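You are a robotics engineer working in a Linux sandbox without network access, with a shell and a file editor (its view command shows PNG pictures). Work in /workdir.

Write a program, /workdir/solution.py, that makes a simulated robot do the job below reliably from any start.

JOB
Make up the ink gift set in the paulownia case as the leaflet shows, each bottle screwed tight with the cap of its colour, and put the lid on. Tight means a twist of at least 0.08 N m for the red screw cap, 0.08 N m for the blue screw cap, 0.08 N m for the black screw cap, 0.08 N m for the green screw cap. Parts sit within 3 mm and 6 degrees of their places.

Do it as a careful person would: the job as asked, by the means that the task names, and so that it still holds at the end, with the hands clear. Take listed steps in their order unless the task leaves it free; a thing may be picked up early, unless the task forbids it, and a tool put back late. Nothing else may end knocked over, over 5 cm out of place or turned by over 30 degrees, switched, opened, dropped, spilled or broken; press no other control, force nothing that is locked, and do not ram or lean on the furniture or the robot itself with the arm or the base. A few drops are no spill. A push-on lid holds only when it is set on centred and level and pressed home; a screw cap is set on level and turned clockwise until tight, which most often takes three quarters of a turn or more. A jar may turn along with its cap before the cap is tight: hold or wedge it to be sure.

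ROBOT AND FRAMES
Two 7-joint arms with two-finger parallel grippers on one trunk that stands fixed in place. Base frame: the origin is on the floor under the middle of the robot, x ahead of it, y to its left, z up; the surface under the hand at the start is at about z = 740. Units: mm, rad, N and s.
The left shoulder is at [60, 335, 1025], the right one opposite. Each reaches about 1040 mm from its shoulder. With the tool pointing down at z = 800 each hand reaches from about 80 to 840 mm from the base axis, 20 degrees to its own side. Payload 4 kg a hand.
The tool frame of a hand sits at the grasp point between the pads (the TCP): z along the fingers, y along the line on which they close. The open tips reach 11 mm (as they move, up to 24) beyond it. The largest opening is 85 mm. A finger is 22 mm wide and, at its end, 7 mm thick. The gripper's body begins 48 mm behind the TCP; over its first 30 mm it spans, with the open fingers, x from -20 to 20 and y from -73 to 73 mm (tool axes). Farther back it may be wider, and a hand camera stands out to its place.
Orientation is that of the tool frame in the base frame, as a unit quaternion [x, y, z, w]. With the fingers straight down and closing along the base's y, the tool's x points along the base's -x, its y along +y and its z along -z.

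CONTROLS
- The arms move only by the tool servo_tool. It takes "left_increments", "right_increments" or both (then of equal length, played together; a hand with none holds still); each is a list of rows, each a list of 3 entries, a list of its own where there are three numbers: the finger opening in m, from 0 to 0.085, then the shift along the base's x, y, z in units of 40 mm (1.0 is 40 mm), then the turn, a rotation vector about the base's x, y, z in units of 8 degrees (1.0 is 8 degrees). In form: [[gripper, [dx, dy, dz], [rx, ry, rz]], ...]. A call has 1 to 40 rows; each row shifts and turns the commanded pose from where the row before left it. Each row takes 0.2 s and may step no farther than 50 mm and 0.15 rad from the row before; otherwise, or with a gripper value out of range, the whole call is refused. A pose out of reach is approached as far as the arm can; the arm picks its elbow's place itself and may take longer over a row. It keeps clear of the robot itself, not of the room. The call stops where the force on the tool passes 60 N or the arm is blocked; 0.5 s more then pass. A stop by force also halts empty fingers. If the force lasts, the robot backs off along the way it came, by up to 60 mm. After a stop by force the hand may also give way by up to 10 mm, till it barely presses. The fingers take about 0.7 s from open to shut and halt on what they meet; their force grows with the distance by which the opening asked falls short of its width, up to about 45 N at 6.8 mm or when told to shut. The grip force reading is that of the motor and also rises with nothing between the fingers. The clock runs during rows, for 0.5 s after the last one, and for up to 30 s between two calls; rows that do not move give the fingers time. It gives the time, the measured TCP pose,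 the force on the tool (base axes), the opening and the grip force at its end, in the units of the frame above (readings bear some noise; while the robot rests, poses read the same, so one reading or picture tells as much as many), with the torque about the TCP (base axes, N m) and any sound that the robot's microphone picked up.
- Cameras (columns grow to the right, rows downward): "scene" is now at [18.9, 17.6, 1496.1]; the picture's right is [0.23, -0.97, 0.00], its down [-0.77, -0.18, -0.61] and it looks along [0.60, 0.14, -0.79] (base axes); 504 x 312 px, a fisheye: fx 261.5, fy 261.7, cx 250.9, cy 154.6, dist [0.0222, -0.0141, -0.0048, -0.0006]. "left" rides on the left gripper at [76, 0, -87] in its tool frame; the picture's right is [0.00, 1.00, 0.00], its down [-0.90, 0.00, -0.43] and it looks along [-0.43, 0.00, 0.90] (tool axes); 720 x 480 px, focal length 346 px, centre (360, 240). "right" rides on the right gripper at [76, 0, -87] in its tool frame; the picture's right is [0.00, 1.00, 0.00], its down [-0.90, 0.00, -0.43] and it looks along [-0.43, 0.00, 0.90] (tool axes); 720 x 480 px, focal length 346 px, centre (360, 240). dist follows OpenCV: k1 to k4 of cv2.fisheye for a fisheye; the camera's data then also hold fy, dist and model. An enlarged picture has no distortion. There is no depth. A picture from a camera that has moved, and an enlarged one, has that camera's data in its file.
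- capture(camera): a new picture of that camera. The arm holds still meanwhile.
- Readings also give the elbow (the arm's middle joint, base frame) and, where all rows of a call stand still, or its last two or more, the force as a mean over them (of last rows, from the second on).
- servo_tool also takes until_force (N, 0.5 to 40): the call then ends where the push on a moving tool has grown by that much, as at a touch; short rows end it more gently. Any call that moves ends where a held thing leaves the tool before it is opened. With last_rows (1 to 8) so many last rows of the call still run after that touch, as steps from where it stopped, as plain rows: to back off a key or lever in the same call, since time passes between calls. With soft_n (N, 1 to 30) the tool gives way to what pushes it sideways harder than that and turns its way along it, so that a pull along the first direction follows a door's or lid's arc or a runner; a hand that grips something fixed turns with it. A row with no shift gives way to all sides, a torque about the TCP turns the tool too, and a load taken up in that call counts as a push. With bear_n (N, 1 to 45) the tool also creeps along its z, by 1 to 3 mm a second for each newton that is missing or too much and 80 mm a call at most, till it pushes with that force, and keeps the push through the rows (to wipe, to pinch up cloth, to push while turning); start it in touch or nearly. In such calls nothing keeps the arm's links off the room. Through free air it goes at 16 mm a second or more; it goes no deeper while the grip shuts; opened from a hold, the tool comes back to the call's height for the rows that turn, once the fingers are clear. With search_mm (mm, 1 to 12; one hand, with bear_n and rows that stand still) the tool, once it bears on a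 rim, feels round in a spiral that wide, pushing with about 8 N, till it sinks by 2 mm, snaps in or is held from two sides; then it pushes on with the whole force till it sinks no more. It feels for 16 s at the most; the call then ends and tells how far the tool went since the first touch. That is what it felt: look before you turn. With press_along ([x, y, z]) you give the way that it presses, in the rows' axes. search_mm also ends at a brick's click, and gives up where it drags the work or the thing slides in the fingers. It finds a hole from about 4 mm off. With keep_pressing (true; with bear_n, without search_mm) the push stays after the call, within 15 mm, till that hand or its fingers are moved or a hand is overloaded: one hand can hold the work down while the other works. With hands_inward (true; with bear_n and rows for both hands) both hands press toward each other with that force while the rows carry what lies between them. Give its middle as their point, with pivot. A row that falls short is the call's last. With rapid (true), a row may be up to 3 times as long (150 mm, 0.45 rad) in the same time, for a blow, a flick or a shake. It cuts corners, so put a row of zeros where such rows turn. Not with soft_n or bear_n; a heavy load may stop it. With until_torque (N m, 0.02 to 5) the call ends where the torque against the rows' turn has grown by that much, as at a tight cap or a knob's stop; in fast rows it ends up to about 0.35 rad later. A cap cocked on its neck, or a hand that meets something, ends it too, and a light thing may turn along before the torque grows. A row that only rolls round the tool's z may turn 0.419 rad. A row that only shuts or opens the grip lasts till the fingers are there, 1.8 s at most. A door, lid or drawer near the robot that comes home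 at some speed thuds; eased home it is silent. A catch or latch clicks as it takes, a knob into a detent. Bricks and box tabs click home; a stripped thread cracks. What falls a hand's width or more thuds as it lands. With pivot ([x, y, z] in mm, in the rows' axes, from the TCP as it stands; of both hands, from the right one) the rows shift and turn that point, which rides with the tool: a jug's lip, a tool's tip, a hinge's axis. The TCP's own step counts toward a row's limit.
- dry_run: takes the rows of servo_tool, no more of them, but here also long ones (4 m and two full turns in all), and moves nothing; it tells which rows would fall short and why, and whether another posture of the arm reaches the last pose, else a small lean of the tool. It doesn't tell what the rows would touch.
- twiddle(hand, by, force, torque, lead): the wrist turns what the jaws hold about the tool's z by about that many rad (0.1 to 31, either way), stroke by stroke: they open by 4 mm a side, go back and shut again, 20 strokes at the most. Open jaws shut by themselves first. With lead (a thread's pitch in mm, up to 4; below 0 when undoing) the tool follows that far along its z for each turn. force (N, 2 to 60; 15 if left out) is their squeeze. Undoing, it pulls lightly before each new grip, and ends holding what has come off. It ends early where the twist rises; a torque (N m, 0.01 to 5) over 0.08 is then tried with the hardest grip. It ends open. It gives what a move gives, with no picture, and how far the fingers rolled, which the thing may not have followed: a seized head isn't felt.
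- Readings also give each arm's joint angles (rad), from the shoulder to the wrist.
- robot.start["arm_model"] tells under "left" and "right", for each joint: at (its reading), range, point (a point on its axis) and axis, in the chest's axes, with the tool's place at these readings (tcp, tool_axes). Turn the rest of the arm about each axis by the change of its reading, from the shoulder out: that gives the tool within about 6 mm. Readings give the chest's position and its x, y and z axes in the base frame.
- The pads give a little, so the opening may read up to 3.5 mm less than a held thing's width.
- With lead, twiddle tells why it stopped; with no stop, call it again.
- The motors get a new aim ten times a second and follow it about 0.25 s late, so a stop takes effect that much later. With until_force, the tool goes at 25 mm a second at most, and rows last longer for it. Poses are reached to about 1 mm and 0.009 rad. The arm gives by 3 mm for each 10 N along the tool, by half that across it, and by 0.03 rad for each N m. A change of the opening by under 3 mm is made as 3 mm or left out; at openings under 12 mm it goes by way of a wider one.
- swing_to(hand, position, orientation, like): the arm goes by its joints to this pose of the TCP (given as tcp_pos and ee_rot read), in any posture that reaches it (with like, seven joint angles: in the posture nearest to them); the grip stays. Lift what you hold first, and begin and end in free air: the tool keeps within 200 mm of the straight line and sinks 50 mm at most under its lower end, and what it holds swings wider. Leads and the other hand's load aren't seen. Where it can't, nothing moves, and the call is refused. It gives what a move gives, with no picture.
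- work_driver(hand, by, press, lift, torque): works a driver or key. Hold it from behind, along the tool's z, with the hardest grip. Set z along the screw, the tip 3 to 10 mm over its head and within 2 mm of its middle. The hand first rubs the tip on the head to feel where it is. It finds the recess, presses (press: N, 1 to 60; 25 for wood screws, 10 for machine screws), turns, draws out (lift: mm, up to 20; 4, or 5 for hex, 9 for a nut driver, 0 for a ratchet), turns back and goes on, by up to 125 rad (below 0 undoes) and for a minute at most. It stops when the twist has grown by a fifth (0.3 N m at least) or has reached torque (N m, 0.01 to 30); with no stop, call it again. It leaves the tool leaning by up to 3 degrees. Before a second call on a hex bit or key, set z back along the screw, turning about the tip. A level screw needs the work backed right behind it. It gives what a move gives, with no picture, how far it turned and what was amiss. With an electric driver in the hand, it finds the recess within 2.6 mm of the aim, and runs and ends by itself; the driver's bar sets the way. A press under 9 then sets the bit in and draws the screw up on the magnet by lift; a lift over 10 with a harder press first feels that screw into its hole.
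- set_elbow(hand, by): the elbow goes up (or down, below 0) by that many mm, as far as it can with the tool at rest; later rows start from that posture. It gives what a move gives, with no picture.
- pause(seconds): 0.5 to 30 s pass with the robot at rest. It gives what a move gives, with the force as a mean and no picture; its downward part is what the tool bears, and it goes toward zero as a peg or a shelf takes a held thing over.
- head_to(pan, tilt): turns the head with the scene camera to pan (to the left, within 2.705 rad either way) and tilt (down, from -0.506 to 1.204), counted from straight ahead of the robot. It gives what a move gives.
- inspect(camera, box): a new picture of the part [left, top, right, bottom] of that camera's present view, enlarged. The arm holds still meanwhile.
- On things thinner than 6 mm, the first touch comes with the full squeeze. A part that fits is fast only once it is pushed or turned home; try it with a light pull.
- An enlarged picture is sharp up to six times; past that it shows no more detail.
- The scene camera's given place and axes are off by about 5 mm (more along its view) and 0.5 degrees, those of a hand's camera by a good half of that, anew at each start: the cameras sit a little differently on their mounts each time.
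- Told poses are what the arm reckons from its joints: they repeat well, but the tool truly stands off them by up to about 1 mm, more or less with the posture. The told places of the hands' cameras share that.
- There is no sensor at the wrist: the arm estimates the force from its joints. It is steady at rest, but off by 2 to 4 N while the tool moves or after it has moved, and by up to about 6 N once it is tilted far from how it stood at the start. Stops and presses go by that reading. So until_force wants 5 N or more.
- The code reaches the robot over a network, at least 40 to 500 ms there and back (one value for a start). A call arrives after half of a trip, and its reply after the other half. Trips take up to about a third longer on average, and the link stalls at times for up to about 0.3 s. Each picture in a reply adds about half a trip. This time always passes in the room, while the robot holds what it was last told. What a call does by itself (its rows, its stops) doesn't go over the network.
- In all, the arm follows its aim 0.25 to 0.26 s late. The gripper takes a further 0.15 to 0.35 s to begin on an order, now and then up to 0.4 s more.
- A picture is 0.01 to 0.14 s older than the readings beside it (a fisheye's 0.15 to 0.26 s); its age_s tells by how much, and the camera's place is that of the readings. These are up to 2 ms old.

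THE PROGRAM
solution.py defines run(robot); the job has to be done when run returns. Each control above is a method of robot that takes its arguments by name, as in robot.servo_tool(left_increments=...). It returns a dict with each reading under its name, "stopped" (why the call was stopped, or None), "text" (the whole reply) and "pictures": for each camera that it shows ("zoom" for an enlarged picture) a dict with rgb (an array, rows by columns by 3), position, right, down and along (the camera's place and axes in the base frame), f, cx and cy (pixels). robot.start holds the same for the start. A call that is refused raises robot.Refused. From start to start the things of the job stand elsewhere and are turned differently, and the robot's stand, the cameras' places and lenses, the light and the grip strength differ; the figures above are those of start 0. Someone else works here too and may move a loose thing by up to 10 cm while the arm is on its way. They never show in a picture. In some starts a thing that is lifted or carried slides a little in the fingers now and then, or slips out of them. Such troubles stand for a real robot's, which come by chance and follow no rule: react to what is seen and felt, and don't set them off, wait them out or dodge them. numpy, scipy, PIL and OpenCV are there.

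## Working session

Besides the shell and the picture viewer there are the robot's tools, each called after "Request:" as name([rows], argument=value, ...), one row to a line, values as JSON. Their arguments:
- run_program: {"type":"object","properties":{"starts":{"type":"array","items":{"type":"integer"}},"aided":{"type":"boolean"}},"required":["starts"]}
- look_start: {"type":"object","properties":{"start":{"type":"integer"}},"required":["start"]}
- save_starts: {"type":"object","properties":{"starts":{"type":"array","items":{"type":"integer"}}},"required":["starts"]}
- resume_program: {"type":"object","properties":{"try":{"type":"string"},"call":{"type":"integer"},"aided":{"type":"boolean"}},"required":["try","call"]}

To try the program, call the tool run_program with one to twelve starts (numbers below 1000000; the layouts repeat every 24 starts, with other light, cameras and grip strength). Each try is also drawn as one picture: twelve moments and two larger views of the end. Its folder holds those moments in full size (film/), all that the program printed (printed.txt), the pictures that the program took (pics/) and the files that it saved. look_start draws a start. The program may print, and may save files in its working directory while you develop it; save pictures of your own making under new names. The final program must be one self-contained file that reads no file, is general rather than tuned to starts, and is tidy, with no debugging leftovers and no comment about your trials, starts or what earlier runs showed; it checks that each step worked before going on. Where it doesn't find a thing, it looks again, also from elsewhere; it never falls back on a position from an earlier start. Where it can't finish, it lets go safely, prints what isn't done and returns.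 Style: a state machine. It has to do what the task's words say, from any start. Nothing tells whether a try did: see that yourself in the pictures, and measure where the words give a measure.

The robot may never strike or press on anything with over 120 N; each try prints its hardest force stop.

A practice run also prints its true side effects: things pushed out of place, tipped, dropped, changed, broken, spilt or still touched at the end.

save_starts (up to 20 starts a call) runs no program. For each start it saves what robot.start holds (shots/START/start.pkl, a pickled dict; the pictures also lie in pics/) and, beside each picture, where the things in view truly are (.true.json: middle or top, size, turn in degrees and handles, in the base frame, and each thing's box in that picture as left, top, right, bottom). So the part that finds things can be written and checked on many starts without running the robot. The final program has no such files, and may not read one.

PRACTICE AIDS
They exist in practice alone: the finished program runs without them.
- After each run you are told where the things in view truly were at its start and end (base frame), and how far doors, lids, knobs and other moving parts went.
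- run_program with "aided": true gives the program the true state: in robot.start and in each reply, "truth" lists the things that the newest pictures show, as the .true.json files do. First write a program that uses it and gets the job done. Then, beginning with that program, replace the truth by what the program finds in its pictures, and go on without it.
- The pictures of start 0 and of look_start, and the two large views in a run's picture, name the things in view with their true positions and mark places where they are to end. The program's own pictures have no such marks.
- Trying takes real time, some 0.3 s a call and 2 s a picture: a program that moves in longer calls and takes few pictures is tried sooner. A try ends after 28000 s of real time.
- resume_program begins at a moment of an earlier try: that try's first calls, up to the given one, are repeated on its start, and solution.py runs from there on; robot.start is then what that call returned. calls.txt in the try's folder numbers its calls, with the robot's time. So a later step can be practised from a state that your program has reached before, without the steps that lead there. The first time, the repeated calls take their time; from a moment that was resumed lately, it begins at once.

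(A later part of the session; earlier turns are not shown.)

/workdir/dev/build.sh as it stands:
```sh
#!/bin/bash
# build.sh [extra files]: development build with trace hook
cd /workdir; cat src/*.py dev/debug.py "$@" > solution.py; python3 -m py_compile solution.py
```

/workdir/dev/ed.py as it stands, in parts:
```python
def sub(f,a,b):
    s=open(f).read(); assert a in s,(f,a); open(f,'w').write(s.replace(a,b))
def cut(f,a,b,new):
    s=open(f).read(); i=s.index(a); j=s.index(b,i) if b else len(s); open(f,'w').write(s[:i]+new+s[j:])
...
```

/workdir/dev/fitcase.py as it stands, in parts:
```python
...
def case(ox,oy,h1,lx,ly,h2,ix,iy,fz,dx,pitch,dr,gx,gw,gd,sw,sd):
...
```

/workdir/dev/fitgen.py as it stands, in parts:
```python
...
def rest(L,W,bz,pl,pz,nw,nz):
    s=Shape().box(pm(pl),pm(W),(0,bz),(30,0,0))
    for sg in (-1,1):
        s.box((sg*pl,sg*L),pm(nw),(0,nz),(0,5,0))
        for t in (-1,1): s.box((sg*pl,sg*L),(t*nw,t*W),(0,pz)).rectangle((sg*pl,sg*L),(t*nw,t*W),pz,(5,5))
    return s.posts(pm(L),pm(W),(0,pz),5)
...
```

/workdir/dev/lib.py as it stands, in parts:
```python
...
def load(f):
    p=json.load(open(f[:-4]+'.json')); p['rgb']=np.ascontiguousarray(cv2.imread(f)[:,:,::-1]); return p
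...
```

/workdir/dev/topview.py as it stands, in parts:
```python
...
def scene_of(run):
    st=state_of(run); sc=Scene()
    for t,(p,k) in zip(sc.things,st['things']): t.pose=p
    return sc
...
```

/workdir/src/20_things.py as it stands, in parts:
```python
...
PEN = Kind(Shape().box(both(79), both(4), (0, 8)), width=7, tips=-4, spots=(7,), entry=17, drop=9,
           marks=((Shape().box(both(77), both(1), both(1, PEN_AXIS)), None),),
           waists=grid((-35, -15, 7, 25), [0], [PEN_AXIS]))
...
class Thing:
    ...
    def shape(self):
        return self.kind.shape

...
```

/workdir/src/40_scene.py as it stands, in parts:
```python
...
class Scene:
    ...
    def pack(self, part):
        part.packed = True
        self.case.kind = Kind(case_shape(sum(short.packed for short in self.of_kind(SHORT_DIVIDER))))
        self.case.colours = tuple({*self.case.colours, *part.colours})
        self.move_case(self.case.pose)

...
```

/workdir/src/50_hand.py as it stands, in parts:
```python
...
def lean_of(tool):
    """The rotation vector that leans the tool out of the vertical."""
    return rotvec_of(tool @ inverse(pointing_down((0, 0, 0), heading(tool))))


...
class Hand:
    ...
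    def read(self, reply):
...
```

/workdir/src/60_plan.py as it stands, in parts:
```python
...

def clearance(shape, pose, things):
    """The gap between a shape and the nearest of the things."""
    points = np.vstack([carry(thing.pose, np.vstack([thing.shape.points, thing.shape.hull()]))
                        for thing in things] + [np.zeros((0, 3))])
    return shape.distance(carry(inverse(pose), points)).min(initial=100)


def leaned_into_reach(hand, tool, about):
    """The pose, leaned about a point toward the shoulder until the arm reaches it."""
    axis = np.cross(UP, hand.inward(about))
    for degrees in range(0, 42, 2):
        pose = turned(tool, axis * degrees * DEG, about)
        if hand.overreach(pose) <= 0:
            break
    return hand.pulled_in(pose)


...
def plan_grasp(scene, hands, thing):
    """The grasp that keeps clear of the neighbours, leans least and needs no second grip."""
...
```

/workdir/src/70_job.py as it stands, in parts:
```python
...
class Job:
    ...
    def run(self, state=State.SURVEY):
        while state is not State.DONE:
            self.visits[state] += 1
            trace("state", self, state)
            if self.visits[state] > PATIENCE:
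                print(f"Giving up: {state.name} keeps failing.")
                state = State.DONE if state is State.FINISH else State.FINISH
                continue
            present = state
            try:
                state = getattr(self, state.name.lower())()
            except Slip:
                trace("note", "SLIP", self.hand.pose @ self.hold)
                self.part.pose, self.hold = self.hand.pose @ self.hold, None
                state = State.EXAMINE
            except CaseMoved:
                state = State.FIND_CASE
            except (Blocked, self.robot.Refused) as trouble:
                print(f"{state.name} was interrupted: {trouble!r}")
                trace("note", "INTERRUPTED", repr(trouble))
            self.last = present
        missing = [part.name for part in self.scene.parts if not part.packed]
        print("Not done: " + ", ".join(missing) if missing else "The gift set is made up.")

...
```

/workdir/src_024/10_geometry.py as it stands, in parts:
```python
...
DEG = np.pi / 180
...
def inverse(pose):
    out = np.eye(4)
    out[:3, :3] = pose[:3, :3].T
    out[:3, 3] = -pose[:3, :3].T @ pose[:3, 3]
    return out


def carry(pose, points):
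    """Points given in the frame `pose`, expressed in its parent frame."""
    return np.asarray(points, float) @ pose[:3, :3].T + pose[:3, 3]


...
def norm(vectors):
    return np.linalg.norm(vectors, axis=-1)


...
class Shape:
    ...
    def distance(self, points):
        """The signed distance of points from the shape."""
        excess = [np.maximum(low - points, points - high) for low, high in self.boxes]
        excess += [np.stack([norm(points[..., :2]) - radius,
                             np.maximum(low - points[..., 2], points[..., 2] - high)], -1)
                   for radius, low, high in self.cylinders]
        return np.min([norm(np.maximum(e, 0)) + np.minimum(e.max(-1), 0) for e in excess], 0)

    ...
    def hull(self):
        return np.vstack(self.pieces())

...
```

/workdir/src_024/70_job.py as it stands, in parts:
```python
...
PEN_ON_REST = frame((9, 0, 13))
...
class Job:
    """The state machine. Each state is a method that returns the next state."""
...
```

```bash
cd /workdir && cat src/30_seeing.py src/37_marks.py; sed -n 300,312p src/70_job.py; cat dev/t_nudge.py dev/t_plan.py dev/x_drop.py dev/x_cfg.py dev/ed.py
```

```text
# ---------------------------------------------------------------- seeing edges

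DIRECTIONS = 8
TRIALS = 60000


def slack(shift, degrees):
    """How far a pose may be off: along three axes and about them."""
    return np.r_[np.broadcast_to(shift, 3), np.broadcast_to(degrees, 3) * DEG]


def change(amounts):
    return frame(amounts[:3], amounts[3:])


class View:
    """A picture, the place of its camera, and what may stand in its way as (shape, pose)."""

    def __init__(self, picture, camera_error, hiders):
        axes = np.c_[picture["right"], picture["down"], picture["along"]]
        self.told = frame(picture["position"], rotvec_of(axes))
        self.pose = self.told @ camera_error
        self.focal, self.centre = picture["f"], np.array([picture["cx"], picture["cy"]]) - 0.5
        self.image = cv2.GaussianBlur(np.asarray(picture["rgb"], np.float32), (0, 0), 0.7)
        self.hiders = list(hiders)

    @property
    def eye(self):
        return self.pose[:3, 3]

    def project(self, points, camera=None):
        ahead = carry(inverse(self.pose if camera is None else camera), points)
        return self.centre + self.focal * ahead[..., :2] / np.maximum(ahead[..., 2:], 1.0)

    def sample(self, pixels):
        return cv2.remap(self.image, pixels.astype(np.float32), None, cv2.INTER_CUBIC,
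                         borderMode=cv2.BORDER_REPLICATE)

    def shows(self, points, others=(), margin=1.0):
        """Which points lie in the picture with nothing known in front of them."""
        pixels = self.project(points)
        shown = ((pixels > 4) & (pixels < np.array(self.image.shape[1::-1]) - 5)).all(1)
        for shape, pose in [*self.hiders, *others]:
            back = inverse(pose)
            shown[shown] = ~shape.hides(carry(back, points[shown]), carry(back, self.eye), margin)
        return shown

    def outline(self, shape, pose, others):
        """The shape's edge points in view, their pixels, and the directions across the edges."""
        points, tangents = shape.edges(carry(inverse(pose), self.eye))
        shown = self.shows(carry(pose, points), others)
        points, tangents = points[shown], tangents[shown]
        pixels = self.project(carry(pose, points))
        along = unit(self.project(carry(pose, points + 0.1 * tangents)) - pixels)
        return points, pixels, along[:, ::-1] * (1, -1)

    def edge_maps(self):
        """For each direction, how clearly an edge runs across it at each pixel, from 0 to 1."""
        light = cv2.GaussianBlur(self.image.mean(2), (0, 0), 3) + 25
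        slopes = [cv2.Sobel(self.image, cv2.CV_32F, *order, scale=1 / 8) for order in ((1, 0), (0, 1))]
        xx, xy, yy = (np.einsum("ijk,ijk->ij", a, b) / light ** 2
                      for a, b in itertools.combinations_with_replacement(slopes, 2))
        maps = []
        for angle in np.arange(DIRECTIONS) * 2 * np.pi / DIRECTIONS:
            across = (xx - yy) * float(np.cos(angle)) + 2 * xy * float(np.sin(angle))
            strength = np.sqrt(np.maximum(cv2.GaussianBlur(across, (0, 0), 1.0), 0))
            maps.append(strength / (strength + 0.08))
        return np.pad(np.stack(maps)[:, 1:-1, 1:-1], ((0, 0), (1, 1), (1, 1)))

    def edginess(self, pixels, normals):
        direction = np.rint(np.arctan2(normals[..., 1], normals[..., 0]) / np.pi * DIRECTIONS).astype(int)
        spots = np.clip(np.rint(pixels), 0, np.array(self.image.shape[1::-1]) - 1).astype(np.int32)
        return self.edge_maps[direction % DIRECTIONS, spots[..., 1], spots[..., 0]]


class Match:
    """The edges found in one view within `reach` pixels of those of a shape."""

    def __init__(self, view, shape, pose, reach, others=()):
        self.view = view
        self.grain = max(1.0, 0.55 * view.focal / norm(pose[:3, 3] - view.eye))
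        self.points, self.pixels, self.normals = view.outline(shape, pose, others)
        self.found = np.zeros(len(self.points), bool)
        if not len(self.points):
            return
        steps = spread(reach + 1, 0.5)
        lines = self.pixels[:, None] + steps[:, None] * self.normals[:, None]
        along = self.normals[:, None, ::-1] * (1, -1)
        profile = np.mean([view.sample(lines + side * along) for side in range(-2, 3)], 0)
        slope = norm(profile[:, 2:] - profile[:, :-2]) / (profile.mean((1, 2))[:, None] + 25)
        before, middle, after = slope[:, :-2], slope[:, 1:-1], slope[:, 2:]
        peak = (middle >= before) & (middle > after) & (middle > 0.035)
        merit = peak * np.sqrt(middle) * np.exp(-(steps[2:-2] / reach) ** 2)
        offset = steps[2:-2] + 0.25 * (after - before) / np.maximum(2 * middle - before - after, 1e-6)
        self.found = peak.any(1)
        offset = np.take_along_axis(offset, merit.argmax(1)[:, None], 1)
        self.pixels = self.pixels + self.found[:, None] * offset * self.normals

    def errors(self, pose, camera=None):
        """How far the edges are off, in pixels or, where those are finer, in half millimetres."""
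        off = self.view.project(carry(pose, self.points), camera) - self.pixels
        return (off * self.normals).sum(1)[self.found] / self.grain


def settle(errors, guess):
    """Least squares that discounts outliers. Each unknown is expected within -1 and 1."""
    same = np.eye(len(guess))
    for _ in range(3):
        error = errors(guess)
        slope = np.stack([errors(guess + step) - error for step in 1e-3 * same]) / 1e-3
        weighed = slope / (1 + (error / 0.6) ** 2)
        guess = guess - np.linalg.solve(weighed @ slope.T + 4 * same, weighed @ error + 4 * guess)
    return guess


def borne_out(matches, pose):
    """The share of the edges in view that the pictures show at this pose."""
    agreement = sum(np.exp(-match.errors(pose) ** 4).sum() for match in matches)
    return agreement / max(sum(len(match.points) for match in matches), 12)


def rough_fits(shape, placed, views, others):
    """Tries poses all over the slack; yields the best few that differ, as shares of the slack."""
    outlines = [view.outline(shape, placed(np.zeros(6)), others) for view in views]
    drifts = [np.stack([view.project(carry(placed(step), points))
                        - view.project(carry(placed(-step), points)) for step in np.eye(6) / 2])
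              for view, (points, _, _) in zip(views, outlines)]
    drift = np.concatenate(drifts, 1).reshape(6, -1)
    squares, ways = np.linalg.eigh(2 * drift @ drift.T / max(drift.shape[1], 1))
    sweeps, spans = np.sqrt(np.abs(squares)), np.abs(ways).sum(0)
    step = 1.5
    while np.prod(2 * (sweeps * spans // step) + 1) > TRIALS:
        step *= 1.05
    spots = grid(*[np.arange(-count, count + 1) for count in sweeps * spans // step]) * step
    trials = spots / np.maximum(sweeps, 1e-9) @ ways.T
    spots, trials = (values[np.abs(trials).max(1) < 1.05] for values in (spots, trials))
    merit = sum(view.edginess(pixels[::2] + np.tensordot(trials, drift[:, ::2], 1), normals[::2]).sum(1)
                for view, (_, pixels, normals), drift in zip(views, outlines, drifts))
    merit = (merit + 1e-6) * (1 - 0.03 * norm(trials) ** 2)
    worthwhile = 0.8 * merit.max()
    for _ in range(5):
        best = merit.argmax()
        if merit[best] > worthwhile:
            yield trials[best]
        merit[norm(spots - spots[best]) < max(4, 1.8 * step)] = 0


def fit(shape, pose, views, play, pivot=None, others=()):
    """Lays the shape's edges on those in the views, moving it within `play` in the pivot's axes.

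    Gives the pose and the share of its edges in view that the pictures bear out.
    """
    pivot = pose if pivot is None else pivot
    offset = inverse(pivot) @ pose

    def placed(shares):
        return pivot @ change(shares * play) @ offset

    def errors(shares):
        moved = placed(shares)
        return np.concatenate([match.errors(moved) for match in matches])

    results = []
    for shares in (np.zeros(6), *rough_fits(shape, placed, views, others)):
        for reach in (4, 3, 2, 2):
            matches = [Match(view, shape, placed(shares), reach, others) for view in views]
            shares = settle(errors, shares)
        results.append((placed(shares), borne_out(matches, placed(shares))))
    return max(results, key=lambda result: result[1])


def weight_of(shape, pose, share, views, others):
    """How many more of the edges in view speak for a fitted pose than against it."""
    return (2 * share - 1) * sum(len(view.outline(shape, pose, others)[0]) for view in views)


def register(view, shape, pose, others):
    """Corrects the place of a view's camera by a thing whose pose is known."""
    seen, share = fit(shape, pose, [view], slack((3, 3, 1.5), 0.15), others=others)
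    trace("note", "register", inverse(pose) @ seen, float(share))
    view.pose = pose @ inverse(seen) @ view.pose


def calibrate(views, case):
    """Finds how a camera sits on its mount, and the case, from views of it from several sides."""
    shape, mount, stand = CASE.shape, slack(7, 0.7), slack((30, 30, 0.1), (0.01, 0.01, 4))
    fits = [fit(shape, case, [view], slack((20, 20, 8), (0.5, 0.5, 2))) for view in views]
    matches = [Match(view, shape, pose, 2) for view, (pose, _) in zip(views, fits)]

    def errors(shares):
        error, moved = change(shares[:6] * mount), case @ change(shares[6:] * stand)
        return np.concatenate([match.errors(moved, match.view.told @ error) for match in matches])

    best = np.zeros(12)
    for leniency in (10, 3, 1):
        best = settle(lambda shares: errors(shares) / leniency, best)
    share = (np.abs(errors(best)) < 1).sum() / max(sum(len(match.points) for match in matches), 100)
    return change(best[:6] * mount), case @ change(best[6:] * stand), share


# ---------------------------------------------------------------- telling front from back

def groove_evidence(view, pose):
    """Above zero where the long divider's front shows its grooves."""
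    edginess = []
    for aside in (0, 12):
        lines = Shape()
        for groove in GROOVES:
            lines.posts(both(2.8, groove + aside), [-2.5], (2, 28), 8)
        _, pixels, normals = view.outline(lines, pose, ())
        edginess.append(view.edginess(pixels, normals).sum() / max(len(pixels), 1))
    return edginess[0] - edginess[1] - 0.1


def label_evidence(view, pose):
    """Above zero where the bottle's front shows its label."""
    points = carry(pose, grid(spread(13, 1), [-21.6], np.arange(10, 25)))
    colours = likeness(view, view.project(points)[None])
    return sum(colours[name] for name in PALE).mean() - 0.1


def brand_evidence(view, pose):
    """Above zero where the lid's brand mark is on its right, so that it reads from the front."""
    busy = []
    for middle in (85, -85):
        points = carry(pose, np.concatenate(np.meshgrid(middle + spread(32, 1), spread(36, 1), [38]), -1))
        light = tones(view.sample(view.project(points)))[..., 2]
        strokes = cv2.morphologyEx(light, cv2.MORPH_BLACKHAT, np.ones((1, 7)))
        busy.append(strokes.ravel()[view.shows(points.reshape(-1, 3))].sum())
    return (busy[0] - busy[1]) / (sum(busy) + 1e-6)


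def tell_nib(views, pose):
    """The pose of the pen with that axis, with its nib at the end where the glints show it."""
    middle, along = carry(pose, PEN_AXIS * UP), pose[:3, 0]
    poses = [frame(middle) @ axes_from(np.cross(UP, way * along), UP) @ frame(-PEN_AXIS * UP) for way in (1, -1)]
    fits = max(([glint_fit(view, pose, slack((8, 2, 0), 1)) for view in views] for pose in poses),
               key=lambda fits: sum(merit for _, merit in fits))
    pose = max(fits, key=lambda result: result[1])[0]
    return pose @ frame((np.median([(inverse(pose) @ other)[0, 3] for other, _ in fits]), 0, 0))


def front_evidence(view, kind, pose):
    """Above zero where the thing's front faces the camera, or where it has no front."""
    test = {LONG_DIVIDER: groove_evidence, BOTTLE: label_evidence}.get(kind)
    return test(view, pose) if test else 1.0


        return State.SCREW if self.take_cap(yaw) else State.EXAMINE

    def unscrew(self):
        """Takes off a cap that has jammed before it was down."""
        hand = self.hand
        if not self.take_cap(hand.wound_back(pointing_down(self.part.position, 0)) - 340 * DEG):
            return State.CHECK
        hand.play(self.helix(-330 * DEG))
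        hand.move(shifted(hand.aim, 25 * UP), pace=5)
        self.tight = 0
        self.use(hand)
        return State.STAGE

exec(open('/workdir/dev/topview.py').read().split("if __name__")[0])
class R: start=pickle.load(open('/workdir/shots/0/start.pkl','rb'))
job=Job(R); ims=[]; K=1.0
def load_state(run,call,name='GRASP'):
    fs=sorted((int(f.split('state')[-1][:-4]),f) for f in glob.glob(f'/workdir/runs/{run}/state*.pkl'))
    st=pickle.load(open(next(f for n,f in fs if n>call),'rb')); sc=Scene()
    for t,(p,k) in zip(sc.things,st['things']): t.pose=p
    for t,(p,k) in zip(sc.things,st['things']):
        if k: sc.pack(t)
    part=next(t for t in sc.parts if t.name==st['part']); part.stand=None; return sc,part
for a in sys.argv[1:]:
    r,k,c=a.split('.'); sc,part=load_state(f'{r}_start{k}',int(c)); t=time.time()
    g=plan_grasp(sc,job.hands,part); t1=time.time(); h,tool,shift=plan_nudge(sc,job.hands,part); im=top(sc)
    print(a,part.name,part.position,round(tilt_of(part.pose)/DEG),g and (g.hand.name,g.room,g.direct,g.hold[:3,3]),h and h.name,shift,'%.1f %.1f'%(t1-t,time.time()-t1))
    if g:
        for b in gripper_shape(g.width+g.room).pieces(): cv2.polylines(im,[cv2.convexHull(px(carry(g.tool,b)))],True,(0,160,0),1)
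    if h:
        cv2.polylines(im,[cv2.convexHull(px(carry(tool,grid(both(11),both(7),[20]))))],True,(255,0,255),1)
        cv2.arrowedLine(im,*map(tuple,px(np.array([tool[:3,3],tool[:3,3]+shift]))),(255,0,255),1)
    u,v=px(part.position[None])[0]; im=np.pad(im,((200,200),(200,200),(0,0)))[v:v+400,u:u+400].copy(); cv2.putText(im,a+' '+part.name,(2,14),0,0.5,(0,0,0)); ims.append(im)
sheet(ims,4)
exec(open('/workdir/dev/topview.py').read().split("if __name__")[0])
class R: start=pickle.load(open('/workdir/shots/0/start.pkl','rb'))
job=Job(R); ims=[]
for r in sorted(glob.glob('/workdir/runs/019*'))[:9]:
    r=os.path.basename(r); sc=job.scene=scene_of(r); im=top(sc); t=time.time(); info=[]
    for part in sc.parts:
        if part.kind is PEN: part.pose=sc.rest.pose@PEN_ON_REST
        if part.pose is None: continue
        g=plan_grasp(sc,job.hands,part); h=job.hand=g.hand; job.part=part; job.hold=g.hold; h.aim=g.tool; h.joints=h.posture(g.tool)
        info.append('%s%s%.0f'%(h.name[0],'' if g.direct else '*',norm(lean_of(g.tool))/DEG))
        job.target=sc.case.pose@part.place
        if part.kind is SHORT_DIVIDER: job.target=shifted(job.target,(-120,0,20))
        if not g.direct: job.target=free_spot(sc,part,part.pose)
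        h.follow=lambda route,pace: cv2.polylines(im,[px(np.array(route)[:,:3,3])],False,(200,0,200) if part.kind.sides!=2 else (0,0,255) if part.kind is SHORT_DIVIDER else (200,120,0),1)
        job.travel(job.tool_at(50)); sc.pack(part)
    print(r,round(time.time()-t,1),*info); ims.append(im)
sheet(ims,3,'routes')

# practice only: opens the fingers on the way, to stand in for a slip
_follow0 = Hand.follow; _dropped = collections.Counter()
def _follow1(hand, route, pace=ROW_SHIFT):
    job = _S.get('job')
    if 'rng' not in _S: _S['rng'] = np.random.default_rng(int(abs(hand.robot.start['left_tcp_pos'][0]) * 10) + SEED)
    rng = _S['rng']
    if not (hand.loaded and not _dropped[job.part.name]): return _follow0(hand, route, pace)
    _dropped[job.part.name] += 1
    if rng.random() >= CHANCE(job.part.name): return _follow0(hand, route, pace)
    up = len(paced([hand.aim, route[0]], pace)) - 1
    poses = paced([hand.aim, *route[:-1]], pace); poses += poses[-1:] * 3
    k = min(int(rng.integers(max(up - 1, 0), len(poses) - 4)), 36); rows = []
    for i, pose in enumerate(poses[:k + 3]):
        shift = np.round(pose[:3, 3] - hand.aim[:3, 3], 1); turn = rotvec_of(pose @ inverse(hand.aim))
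        rows.append([(hand.grip if i < k else hand.width + 9) / 1000, (shift / 40).tolist(), (turn / (8 * DEG)).tolist()])
        hand.aim = frame(hand.aim[:3, 3] + shift, rotvec_of(pose))
    hand.loaded = False; hand.grip = hand.width + 9
    r = hand.robot.servo_tool(**{hand.name + '_increments': rows}); hand.take_in(r); trace('text', r)
    raise Slip
Hand.follow = _follow1
_skipped = set()
def _choose(job):
    job.visits.clear(); job.tight = 0
    job.part = next((p for p in job.scene.parts if not p.packed and p.name not in _skipped and WANT(p.name)), None)
    return State.FIND if job.part else State.FINISH
Job.choose = _choose
def _skip(job):
    _say('   SKIPPED'); _skipped.add(job.part.name)
    if job.hold is not None: job.set_down()
    return State.CHOOSE
_finish0, _search0, _examine0 = Job.finish, Job.search, Job.examine
Job.finish = lambda job: _skip(job) if job.part else _finish0(job)
Job.search = lambda job: _skip(job) if job.visits[State.SEARCH] > 1 or job.part.kind is PEN and not PENOK else _search0(job)
Job.examine = lambda job: _skip(job) if job.visits[State.EXAMINE] > 4 else _examine0(job)
Job.sweep = _skip
SEED = 1; PENOK = True
CHANCE = lambda name: 0.8 if name in ('long divider', 'pen bed', 'pen', 'cup', 'lid', 'red cap', 'black cap') else 0.4
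WANT = lambda name: name not in ('green cap', 'blue cap')
def sub(f,a,b):
    s=open(f).read(); assert a in s,(f,a); open(f,'w').write(s.replace(a,b))
def cut(f,a,b,new):
    s=open(f).read(); i=s.index(a); j=s.index(b,i) if b else len(s); open(f,'w').write(s[:i]+new+s[j:])
G,T,V,C,M,S,H,P,J,D='src/10_geometry.py','src/20_things.py','src/30_seeing.py','src/35_colours.py','src/37_marks.py','src/40_scene.py','src/50_hand.py','src/60_plan.py','src/70_job.py','dev/debug.py'
```

```bash
cd /workdir && python3 - <<'E'
exec(open('dev/ed.py').read())
cut(P,"def clearance(","def leaned_into_reach",'''def clearance(shape, pose, things):
    """The gap between a shape and the nearest of the things."""
    if not things:
        return np.inf
    corners = carry(pose, shape.hull())
    edges = np.vstack([carry(thing.pose, np.vstack([thing.shape.points, thing.shape.hull()])) for thing in things])
    return min(shape.distance(carry(inverse(pose), edges)).min(),
               *(thing.shape.distance(carry(inverse(thing.pose), corners)).min() for thing in things))


''')
sub(J,"except (Blocked, self.robot.Refused) as trouble:","except (Blocked, ValueError, self.robot.Refused) as trouble:")
E
cat dev/topview.py | head -40; cat dev/lib.py | head -30; ls runs | sed 's/_start.*//' | uniq -c | tail -8
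```

```text
exec(open('/workdir/dev/lib.py').read())
def state_of(run,name='FIND'):
    for f in sorted(glob.glob(f'/workdir/runs/{run}/state*.pkl'),key=lambda f:int(f.split('state')[-1][:-4])):
        st=pickle.load(open(f,'rb'))
        if st['state']==name: return st
def scene_of(run):
    st=state_of(run); sc=Scene()
    for t,(p,k) in zip(sc.things,st['things']): t.pose=p
    return sc
K=0.42
def px(p): return np.c_[(720-p[:,1])*K,(1000-p[:,0])*K].astype(np.int32)
def top(sc):
    im=np.full((int(850*K),int(1420*K),3),235,np.uint8)
    for x in range(200,1001,100): cv2.line(im,tuple(px(np.array([[x,720]]))[0]),tuple(px(np.array([[x,-700]]))[0]),(210,210,210))
    for y in range(-700,701,100): cv2.line(im,tuple(px(np.array([[150,y]]))[0]),tuple(px(np.array([[1000,y]]))[0]),(210,210,210))
    for t in sc.others():
        c=dict(red=(0,0,220),blue=(220,0,0),black=(0,0,0),green=(0,160,0),case=(0,170,220),lid=(120,190,190),leaflet=(150,150,150)).get(t.name.split()[0],(30,80,130))
        cv2.polylines(im,[cv2.convexHull(px(carry(t.pose,t.shape.hull())))],True,c,2)
    return im
if __name__=='__main__':
    ims=[]
    for r in sorted(glob.glob('/workdir/runs/019*')):
        r=os.path.basename(r); im=top(scene_of(r)); cv2.putText(im,r,(5,15),0,.5,(0,0,0)); ims.append(im)
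    sheet(ims,3)
# offline helpers: loads the sources and stored pictures
import glob,json,os,time,sys
for _f in sorted(glob.glob('/workdir/src/*.py')): exec(compile(open(_f).read(),_f,'exec'))
np.set_printoptions(precision=2,suppress=True,linewidth=170)
def load(f):
    p=json.load(open(f[:-4]+'.json')); p['rgb']=np.ascontiguousarray(cv2.imread(f)[:,:,::-1]); return p
_M=np.eye(4); _a=np.radians(25.5); _M[:3,:3]=np.c_[[0,1,0],[-np.cos(_a),0,-np.sin(_a)],[-np.sin(_a),0,np.cos(_a)]]; _M[:3,3]=[76.3,0,-86.4]
def view_of(f,opening=12,err=np.eye(4)):
    v=View(load(f),err,[]); v.file=f
    if v.told[2,3]<1400: v.tool=v.told@inverse(_M); v.hiders=[(gripper_shape(opening),v.tool)]
    return v
def canvas(v,k=2,gamma=0.75):
    return cv2.resize((255*(np.clip(v.image[:,:,::-1],0,255)/255.)**gamma).astype(np.uint8),None,fx=k,fy=k,interpolation=cv2.INTER_CUBIC)
def dots(im,px,k,col,r=1):
    for u in px: cv2.circle(im,tuple(int(round(((x+.5)*k-.5)*16)) for x in np.clip(u,-1e4,1e4)),int(16*r),col,-1,cv2.LINE_AA,4)
def overlay(v,shape,pose,k=2,im=None,others=()):
    im=canvas(v,k) if im is None else im
    m=Match(v,shape,pose,2,others); px=v.project(carry(pose,m.points)); ok=m.found.copy(); ok[m.found]=np.abs(m.errors(pose))<1
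    dots(im,px[ok],k,(0,255,0)); dots(im,px[~ok],k,(0,0,255)); return im
def six(p): return np.r_[p[:3,3],rotvec_of(p)/DEG]
def xyw(p): return np.r_[p[:3,3],yaw_of(p)/DEG]
def truth(k):
    T={}
    for c in ('scene','left','right'):
        for t in json.load(open(f'/workdir/shots/{k}/pics/000_{c}.true.json'))['things']:
            n=t['name']
            if n=='short divider': n+=str(t['centre'])
            T[n]=upright(*t['centre'][:2],t['foot_top_z'][0],t['yaw']*DEG)
    if 'long divider' in T: T['rack']=T['long divider']@frame((0,-30,-8))
    if 'gift glass pen' in T: T['rest']=T['gift glass pen']@frame((-9,0,0)); T['rest'][2,3]=740
      6 017
      1 018
     12 019
      1 020
      3 021
     12 022
     12 023
     12 024
```

```bash
cd /workdir && cat dev/debug.py dev/resume.sh dev/sum.sh; cat dev/flow.py; df -h /workdir | tail -1
```

```text
# ======== development only
import pickle as _pk, traceback as _tb
np.set_printoptions(precision=2, suppress=True, linewidth=200)
_log = open('log.txt', 'w', buffering=1)
_S = dict(n=0, calls=0, clock=0, truth=None)
def _six(p): return np.r_[p[:3, 3], rotvec_of(p) / DEG]
def _fmt(x):
    if isinstance(x, np.ndarray):
        if x.shape == (4, 4): x = _six(x)
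        return '[' + ' '.join('%.2f' % v if abs(v) < 10 else '%.1f' % v for v in x) + ']'
    return '%.2f' % x if isinstance(x, float) else str(x)
def _say(*a): print(*map(_fmt, a), file=_log)
def _draw(tag, v, shape, pose, others):
    im = (255 * (np.clip(v.image[:, :, ::-1], 0, 255) / 255.) ** 0.75).astype(np.uint8).copy()
    m = Match(v, shape, pose, 2, others); px = v.project(carry(pose, m.points)); ok = m.found.copy(); ok[m.found] = np.abs(m.errors(pose)) < 1
    for u, o in zip(px, ok): cv2.circle(im, tuple(int(round(x * 16)) for x in u), 12, (0, 255, 0) if o else (0, 0, 255), -1, cv2.LINE_AA, 4)
    _S['n'] += 1; name = 'd%03d_%s.jpg' % (_S['n'], tag.replace(' ', '')); cv2.imwrite(name, im); return name[:4]
def _truth(pose, shape):
    if not _S['truth']: return ''
    h = shape.hull(); c = carry(pose, (h.min(0) + h.max(0)) / 2)
    t = min(_S['truth'], key=lambda t: norm(np.array(t['centre']) - c))
    return 'T:' + _fmt(c - t['centre']) + ' yaw %.1f tilt %s' % (wrap(yaw_of(pose) - t['yaw'] * DEG) / DEG, t.get('tilt'))
_dumpf = open('fits.pkl', 'wb')
_View0 = View.__init__
def _View1(s, *a): _View0(s, *a); s.call = _S['calls']
View.__init__ = _View1
def _plain(o): return [(sh.boxes, sh.cylinders, p) for sh, p in o]
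def _dump(tag, name, vs, guess, pose, others, pivot=None):
    _pk.dump(dict(tag=tag, name=name, views=[(v.call, v.pose, _plain(v.hiders)) for v in vs], guess=guess, pose=pose, others=_plain(others), pivot=pivot, truth=_S['truth']), _dumpf); _dumpf.flush()
def trace(tag, *a):
    if tag == 'refine': _dump(tag, a[0].name, [a[1]], a[2], a[3], a[5])
    if tag == 'anchor': _dump(tag, 'case', [a[0]], a[1].pose, a[2], a[4], a[5])
    if tag in ('inhand', 'seated'): _dump(tag, a[1].name, a[0], a[2], a[3], a[5], *a[6:])
    if tag == 'state':
        job, st = a; _S['job'] = job; _say('==', st.name, job.part.name if job.part else '', 'call', _S['calls'], 't', int(_S['clock']))
        _pk.dump(dict(things=[(t.pose, t.packed) for t in job.scene.things], hands=[(h.camera_error, h.aim, h.grip) for h in job.hands], flags=[(h.loaded, h.parked) for h in job.hands], widths=[h.width for h in job.hands], visits={k.name: v for k, v in job.visits.items()}, holder=job.holder and job.holder.name, tight=job.tight, head=job.head.camera_error,
                      hand=job.hand and job.hand.name, part=job.part and job.part.name, state=st.name, extra={k: v for k, v in vars(job).items() if isinstance(v, np.ndarray)}, moved=_S.get('moved')), open('state%03d.pkl' % _S['calls'], 'wb'))
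        if 'HOOK' in globals(): HOOK(job, st)
    elif tag == 'note': _say('  ', *a)
    elif tag == 'text': _say('  ', ' / '.join(l for l in a[0]['text'].split('\n') if not l.startswith(('left_', 'right_', 'chest', 'head', 'clock', 'left joints', 'right joints'))).replace('the force on the tool changed by as much as was asked; the commanded pose now lies on the row', 'FORCE'))
    elif tag == 'play':
        hand, n, opt, r = a
        if r['stopped'] or 'stopped' in r['text'] or 'short' in r['text'] or 'sound' in r['text'] or 'heard' in r['text']: trace('text', r)
    elif tag == 'locate': _say('   locate', a[0].name, *['%.2f/%.2f %s' % (f[1], f[2], _fmt(f[3][:2, 3])) for f in a[1][:2]], _truth(a[1][0][3], a[0].shape) if a[1] else '')
    elif tag == 'refine':
        th, v, g, p, s, o = a; _say('   refine', inverse(g) @ p, float(s), _truth(p, th.shape), _draw('refine', v, th.shape, p, o))
    elif tag == 'examine_extra':
        job, vs = a; hv = job.head.look(job.part.position, 400); trace('truth')
        _pk.dump(dict(tag='examine', name=job.part.name, views=[(v.call, v.pose, _plain(v.hiders)) for v in [*vs, hv]], guess=job.part.pose, pose=job.part.pose, others=_plain(job.scene.solids(job.part)), things=[(t.pose, t.packed) for t in job.scene.things], pivot=None, truth=_S['truth']), _dumpf); _dumpf.flush()
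    elif tag == 'examine':
        th, vs, p, s, w, o, m = a
        if s > 0.5: _say('   examine', float(m), float(s), int(w), p[:3, 3], 'tilt %.0f' % (tilt_of(p) / DEG), _truth(p, th.shape), _draw('examine', vs[-1], th.shape, p, o))
    elif tag == 'orient': _say('   orient', *[float(f[1]) for f in a[1]])
    elif tag == 'anchor':
        v, case, p, s, o, tool = a; piv = upright(*tool[:2, 3], TABLE + 30); _say('   anchor', inverse(piv) @ p @ inverse(case.pose) @ piv, float(s), _draw('anchor', v, case.shape, p, o))
    elif tag in ('inhand', 'seated'):
        vs, part, g, p, s, o = a[:6]; pads = a[6] if tag == 'inhand' else g
        _say('   ' + tag, inverse(pads) @ p @ inverse(g) @ pads, float(s), _truth(p, part.shape), [_draw(tag, v, part.shape, p, o) for v in vs][0])
    elif tag == 'turn':
        free, sunk, h, signs = a
        if signs or sunk > 0.9: _say('   turn', free, float(sunk), float(h.room_clockwise()), h.pose[:3, 3], h.force[2], h.torque[2], signs, 'other', _S['reply'][('left' if h.side < 0 else 'right') + '_ft_force'])
    elif tag == 'swing':
        h, r = a; j = np.array(r[h.name + '_joint angles'])
        if abs(h.joints[2]) > 0.95 or abs(j[2]) > 0.3: _say('   swing', h.name, np.array(h.joints), j)
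        if r['stopped'] or 'stopped' in r['text'] or 'short' in r['text']: trace('text', r)
    elif tag == 'where':
        j = _S['job']; _say('  ', a[0], j.height(), inverse(j.target) @ j.hand.pose @ j.hold, j.hand.force, j.hand.torque)
    elif tag == 'truth':
        job = _S['job']; key = job.part.name.rstrip(' 1234').split()
        for t in _S['truth'] or []:
            if all(k in t['name'] for k in key): _say('   TRUTH', t['name'], t['centre'], t['yaw'], t.get('tilt'))
class _Spy:
    def __init__(s, r): s.r = r
    def __getattr__(s, k):
        f = getattr(s.r, k)
        if k in ('start', 'Refused'): return f
        def g(**kw):
            try: r = f(**kw)
            except s.r.Refused as e: _say('   REFUSED', k, str(e)[:200]); raise
            _S['calls'] += 1; _S['clock'] = r.get('clock', _S['clock'])
            if 'left_tcp_pos' in r:
                _S['moved'] = _S['calls']; _S['reply'] = r; wide = max(r['left_elbow'][1], -r['right_elbow'][1])
                if wide > max(_S.get('wide', 0), 520): _S['wide'] = wide; _say('   WIDE', r['left_elbow'], r['right_elbow'])
            if r.get('truth'): _S['truth'] = r['truth'] if isinstance(r['truth'], list) else r['truth'].get('things')
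            return r
        return g
_run = run
def run(robot):
    try: _run(_Spy(robot))
    except Exception: _say(_tb.format_exc())
#!/bin/bash
# resume.sh RUN CALL [extras]: dev build that starts from a saved state; prints the call to resume at
cd /workdir; R=$1; N=$2; shift 2
python3 - "$R" "$N" <<'PY'
import sys,pickle,base64
raw=open('/workdir/runs/%s/state%03d.pkl'%(sys.argv[1],int(sys.argv[2])),'rb').read(); st=pickle.loads(raw)
print('state',st['state'],st['part'],'resume at call',st['moved'])
open('/workdir/dev/_resume.py','w').write('''
import base64 as _b64
def _restore(robot):
    st=_pk.loads(_b64.b64decode(%r)); job=Job(robot)
    for t,(p,k) in zip(job.scene.things,st['things']): t.pose,t.packed=p,k
    for h,(e,a,g) in zip(job.hands,st['hands']): h.camera_error,h.aim,h.grip=e,a,g
    job.head.camera_error=st['head']
    for h,f in zip(job.hands,st.get('flags',[('hold' in st['extra'] and h.name==st['hand'],h.name!=st['hand']) for h in job.hands])): h.loaded,h.parked=f
    job.holder=next((h for h in job.hands if h.name==st.get('holder')),None); job.tight=st.get('tight',0)
    for p in job.scene.packed(): job.scene.pack(p)
    job.hand=next((h for h in job.hands if h.name==st['hand']),None)
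    job.part=next((p for p in job.scene.parts if p.name==st['part']),None)
    for h,w in zip(job.hands,st.get('widths',[job.part.kind.width if job.part else 0]*2)): h.width=w
    job.visits.update({State[k]:v-(k==st['state']) for k,v in st.get('visits',{}).items()})
    for k,v in st['extra'].items():
        try: setattr(job,k,v)
        except AttributeError: pass
    return job,State[st['state']]
def _run(robot):
    job,state=_restore(robot); job.run(state)
'''%base64.b64encode(raw))
PY
dev/build.sh dev/_resume.py "$@"
#!/bin/bash
# sum.sh RUNPREFIX: unusual events of each run
for r in /workdir/runs/$1*; do echo "#### $(basename $r)"; python3 - $r/log.txt <<'P'
import sys,re,collections
L=open(sys.argv[1]).read().split('\n'); part=''; C=collections.defaultdict(collections.Counter); wide=''
for l in L:
    m=re.match(r'== (\w+) (.*) ?call (\d+)',l)
    if m: part=m[2].strip(); C[part][m[1]]+=1; st=m[1]+'@'+m[3]; continue
    if 'wiggled' in l: C[part]['wig']+=1
    if 'WIDE' in l: wide=l
    if re.search('SLIP|TRUTH|INTERR|NOT TAKEN|Trace|Error|heard|thud|crack|falls? short|fell short|blocked|   case ',l): print(' ',part,st,l.strip()[-170:])
    m=re.match(r'\s+anchor \[(\S+) (\S+) \S+ \S+ \S+ (\S+)\]',l)
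    if m and (abs(float(m[1]))>3.5 or abs(float(m[2]))>3.5 or abs(float(m[3]))>2): print(' ',part,st,l.strip())
N=dict(CHOOSE=2,FIND=1,GRASP=1,PRESENT=1,ALIGN=1,INSERT=1,RELEASE=9,CHECK=1,SURVEY=1,CALIBRATE=1,FINISH=1,SCREW=4,REGRIP=3,BRACE=1,wig=1)
out=[]
for p,c in C.items():
    n=dict(N,FIND=1+c['STAGE'],GRASP=1+c['STAGE'],CHECK=5 if 'cap' in p else 1,PRESS=p=='lid')
    x=['%s%d'%(k.lower(),v) for k,v in c.items() if v>n.get(k,0)]
    if x: out.append(p+': '+' '.join(x))
print('  ',' | '.join(out),wide)
P
done
# flow.py RUNPREFIX: the states of each part that had a mishap
import sys,re,glob,os
for r in sorted(glob.glob(f'/workdir/runs/{sys.argv[1]}*')):
    print('####',os.path.basename(r)); P={}; part=''; wide=''
    for l in open(r+'/log.txt'):
        m=re.match(r'== (\w+) (.*) ?call (\d+)',l)
        if m:
            part=m[2].strip()
            if m[1] not in('CHOOSE','RELEASE','ALIGN'): P.setdefault(part,[]).append(m[1][:5].lower()+('@'+m[3] if m[1] in('EXAMINE',) else ''))
        elif 'WIDE' in l: wide=l.strip()
        else:
            m=re.search('SLIP|INTERRUPTED|NOT TAKEN|Traceback|SKIPPED|REFUSED|blocked|crack',l)
            if m: P.setdefault(part,[]).append(m[0].upper())
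    for p,s in P.items():
        t=' '.join(s).replace('find grasp present SLIP ','').replace('screw check brace check regri screw check regri screw check regri screw check','SCREWED')
        if re.search('exami|searc|SKIP|INTERR|TRACE|REFUS|find_',t):
            ok=re.fullmatch(r'(find grasp stage SLIP )?exami@\d+ grasp (hand_ )?(stage (find|exami@\d+) grasp )?prese inser (check( press)?|SCREWED)',t.replace('find grasp prese SLIP ',''))
            if ok: print('  ',p,'ok',ok[2] or '',end=';')
            else: print('\n  *',p+':',t.replace('find grasp prese SLIP ',''))
    print(wide)
/dev/vda        252G   11G   72G  13% /
```

```bash
cd /workdir && export OMP_NUM_THREADS=1 OPENBLAS_NUM_THREADS=1 && sed -n '/^def clearance/,/^def leaned/p' src/60_plan.py && cat > dev/t_plan24.py <<'E'
exec(open('/workdir/dev/topview.py').read().split("if __name__")[0])
class R: start=pickle.load(open('/workdir/shots/0/start.pkl','rb'))
job=Job(R)
for r in sorted(glob.glob('/workdir/runs/%s*'%sys.argv[1])):
    r=os.path.basename(r); sc=job.scene=scene_of(r); t=time.time(); info=[]
    for part in sc.parts:
        if part.kind is PEN: part.pose=sc.rest.pose@PEN_ON_REST
        if part.pose is None: info.append('?'); continue
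        g=plan_grasp(sc,job.hands,part)
        info.append('NONE' if g is None else '%s%s%.0f%s'%(g.hand.name[0],'' if g.direct else '*',norm(lean_of(g.tool))/DEG,'' if g.room==16 else '!'))
        sc.pack(part)
    print(r[-2:],round(time.time()-t,1),*info)
E
(python3 dev/t_plan24.py 022 > /tmp/a.txt & python3 dev/t_plan24.py 023 > /tmp/b.txt; wait); cat /tmp/a.txt /tmp/b.txt
```

```text
def clearance(shape, pose, things):
    """The gap between a shape and the nearest of the things."""
    if not things:
        return np.inf
    corners = carry(pose, shape.hull())
    edges = np.vstack([carry(thing.pose, np.vstack([thing.shape.points, thing.shape.hull()])) for thing in things])
    return min(shape.distance(carry(inverse(pose), edges)).min(),
               *(thing.shape.distance(carry(inverse(thing.pose), corners)).min() for thing in things))


def leaned_into_reach(hand, tool, about):
24 4.5 l0 l0 l0 l0 l0 r0 r3 l0 r0 l0 l0 r0 l0 r0 r0 r0 r*22
25 4.4 l0 l0 l0 l0 l0 r0 r0 l0 l0 l0 l0 r0 r0 r0 r0 r0 r0
26 3.9 l0 l0 l0 l0 l0 r0 l0 r0 l0 l0 l0 r0 r0 r0 r0 r*6 r0
27 3.6 l6 l0 l0 l0 l0 r0 l6 l0 l0 l0 l0 l0 r0 r0 r0 r0 r0
28 3.9 l0 l0 l0 l0 l0 r0 r0 r0 l0 l0 l0 r0 r*6 r0 r0 r0 r0
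29 4.6 l0 l0 l0 l0 l0 r0 l0 l0 l*6 l0 l0 r0 r0 r0 r0 l0 r*3
30 5.0 l0 l0 l0 l0 l0 r0 l0 l0 l0 l0 l0 r0 r*6 l0 l0 r0 r*9
31 4.2 l0 l0 l0 l0 l0 r0 l0 l0 l0 l*3 l0 r0 l0 r0 r0 r0 r0
32 4.4 l0 l0 l0 l0 l0 r0 l0 l0 l0 l0 l0 r0 r0 r*9 r0 r0 r*15
33 4.5 l0 l0 l0 l0 l0 r0 l0 l0 l0 l0 l0 r0 r0 l0 r0 l*9 r0
34 4.0 l0 l0 l0 l0 l0 r0 l0 l0 l0 l0 l0 r0 r0 r0 r0 r0 r*6
35 3.8 l0 l0 l0 l0 l0 r0 l0 l0 l0 l*12 l0 r0 l0 r0 r*9 r0 r0
36 3.7 l0 l0 l0 l0 l0 r0 l0 l*6 l0 l0 l0 r0 r*9 l0 l*3 r0 r0
37 4.7 l0 l0 l0 l0 l0 r0 r0 l0 r0 l0 l0 r0 l0 r0 r0 r0 r0
38 3.8 l0 l0 l0 l0 l0 r0 r0 l0 l0 l0 l0 r0 r0 r*3 r0 r0 r0
39 4.2 l0 l0 l0 l0 l0 r0 r0 l*9 l0 l0 l0 r0 r0 r0 r0 r0 r*9
40 3.4 l0 l0 l0 l0 l0 r0 r9 l0 l0 l0 l0 r0 l0 r0 r0 r0 r*9
41 4.5 l0 l0 l0 l0 l0 r0 r0 l0 l0 l0 l0 r0 r0 r0 r0 r*6 r0
42 4.3 l0 l0 l0 l0 l0 r0 l0 l0 l0 l*3 l0 r0 r0 r0 l0 r*12 r0
43 5.6 l2 l0 l0 l0 l0 r0 r0 l0 l*3 l0 l0 r0 r*6 r0 r0 r0 r0
44 3.9 l0 l0 l0 l0 l0 r0 l0 l*3 l0 l0 l0 l0 r0 r0 r0 r0 r0
45 4.5 l0 l0 l0 l0 l0 r0 l0 r0 l0 l0 l0 r0 r0 r0 r0 r0 r0
46 4.1 l13 l0 l0 l3 l3 r0 r3 l0 l0 l0 l0 r0 r0 r0 r0 r0 r*12
47 4.9 l0 l0 l0 l0 l0 r0 l0 l0 r0 l0 l0 r0 r0 r0 r0 r*12 r0
```

```bash
cd /workdir && export OMP_NUM_THREADS=1 OPENBLAS_NUM_THREADS=1 && python3 dev/flow.py 024 | grep -E "^####|\*" | cut -c1-230 | grep -E "####|SKIPPED"
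```

```text
#### 024_start36
#### 024_start37
#### 024_start38
  * pen bed: exami@292 grasp SLIP exami@321 grasp NOT TAKEN exami@350 grasp NOT TAKEN exami@379 grasp NOT TAKEN exami@408 SKIPPED
#### 024_start39
#### 024_start40
#### 024_start41
  * long divider: exami@66 grasp NOT TAKEN exami@92 grasp NOT TAKEN exami@119 grasp NOT TAKEN exami@147 grasp NOT TAKEN exami@174 SKIPPED
  * short divider 4: exami@299 grasp searc find grasp exami@327 grasp searc SKIPPED
  * pen: exami@636 grasp NOT TAKEN exami@664 grasp NOT TAKEN exami@689 grasp NOT TAKEN exami@715 grasp NOT TAKEN exami@740 SKIPPED
#### 024_start42
  * long divider: exami@63 grasp searc find grasp exami@95 grasp searc SKIPPED
  * pen: exami@339 grasp NOT TAKEN exami@363 grasp NOT TAKEN exami@387 grasp prese inser check exami@433 grasp NOT TAKEN exami@457 SKIPPED
#### 024_start43
  * pen: exami@417 grasp NOT TAKEN exami@442 grasp NOT TAKEN exami@466 grasp NOT TAKEN exami@490 grasp NOT TAKEN exami@514 SKIPPED
  * lid: exami@1429 grasp searc find grasp exami@1463 grasp searc SKIPPED
#### 024_start44
  * pen bed: exami@559 grasp prese inser SLIP exami@593 grasp NOT TAKEN exami@621 grasp NOT TAKEN exami@651 grasp NOT TAKEN exami@680 SKIPPED
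  * pen: exami@699 grasp prese inser prese inser prese inser prese inser prese inser prese inser prese inser prese inser prese inser prese finis SKIPPED
  * blue bottle: exami@1164 grasp NOT TAKEN exami@1189 grasp NOT TAKEN exami@1214 grasp NOT TAKEN exami@1239 grasp NOT TAKEN exami@1264 SKIPPED
#### 024_start45
#### 024_start46
#### 024_start47
  * pen: exami@503 grasp BLOCKED NOT TAKEN exami@535 grasp BLOCKED NOT TAKEN exami@560 grasp BLOCKED NOT TAKEN exami@586 grasp BLOCKED NOT TAKEN exami@613 SKIPPED
```

```bash
cd /workdir && cat > src/00_head.py <<'E'
"""Makes up the ink gift set in its paulownia case.

The parts go in as the leaflet lists them: the long divider, the four short ones, the pen bed, the pen,
the bottles with their labels to the front, their caps, the cup and the lid. Each part is found by its
colour, measured by its edges, measured again in the fingers against the case, felt into its place
and checked there. What slips or is moved is looked for and taken anew. `Job` is the state machine.

Lengths are in mm, angles in rad; poses are 4 x 4 matrices, in the base frame unless said otherwise.
"""

E
cat > dev/final.py <<'E'
# builds the clean solution.py
import ast,glob
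src=''.join(open(f).read() for f in sorted(glob.glob('/workdir/src/*.py')))
drop=set()
for n in ast.walk(ast.parse(src)):
    if isinstance(n,ast.Expr) and isinstance(n.value,ast.Call) and getattr(n.value.func,'id','')=='trace':
        drop|=set(range(n.lineno,n.end_lineno+1))
out='\n'.join(l for i,l in enumerate(src.split('\n'),1) if i not in drop).rstrip('\n')+'\n'
compile(out,'solution.py','exec'); assert 'trace' not in out
open('/workdir/solution.py','w').write(out)
L=out.split('\n'); print(len(L),'lines;','long:',[(i,len(l)) for i,l in enumerate(L,1) if len(l)>119])
E
python3 dev/final.py; python3 -m pyflakes solution.py 2>&1 | head; python3 - <<'E'
import ast,re,collections
s=open('/workdir/solution.py').read(); t=ast.parse(s)
names=collections.Counter(re.findall(r'[A-Za-z_]\w*',s))
for n in ast.walk(t):
    if isinstance(n,(ast.FunctionDef,ast.ClassDef)) and names[n.name]<2 and names[n.name.upper()]<1: print('unused def',n.name)
    if isinstance(n,ast.FunctionDef):
        st={m.id for m in ast.walk(n) if isinstance(m,ast.Name) and isinstance(m.ctx,ast.Store)}|{a.arg for a in n.args.args}
        ld={m.id for m in ast.walk(n) if isinstance(m,ast.Name) and isinstance(m.ctx,ast.Load)}
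        if st-ld-{'_','self'}: print('unused local',n.name,st-ld)
at_s={m.attr for m in ast.walk(t) if isinstance(m,ast.Attribute) and isinstance(m.ctx,ast.Store)}
at_l={m.attr for m in ast.walk(t) if isinstance(m,ast.Attribute) and isinstance(m.ctx,ast.Load)}
print('unused attrs',at_s-at_l)
g={m.id for n in t.body if isinstance(n,ast.Assign) for m in ast.walk(n) if isinstance(m,ast.Name) and isinstance(m.ctx,ast.Store)}
print('unused globals',[x for x in g if names[x]<2])
E
```

```text
2143 lines; long: [(332, 125), (334, 123), (863, 120)]
python3.13: No module named pyflakes
unused local register {'share'}
unused attrs {'torque', 'force'}
unused globals []
```

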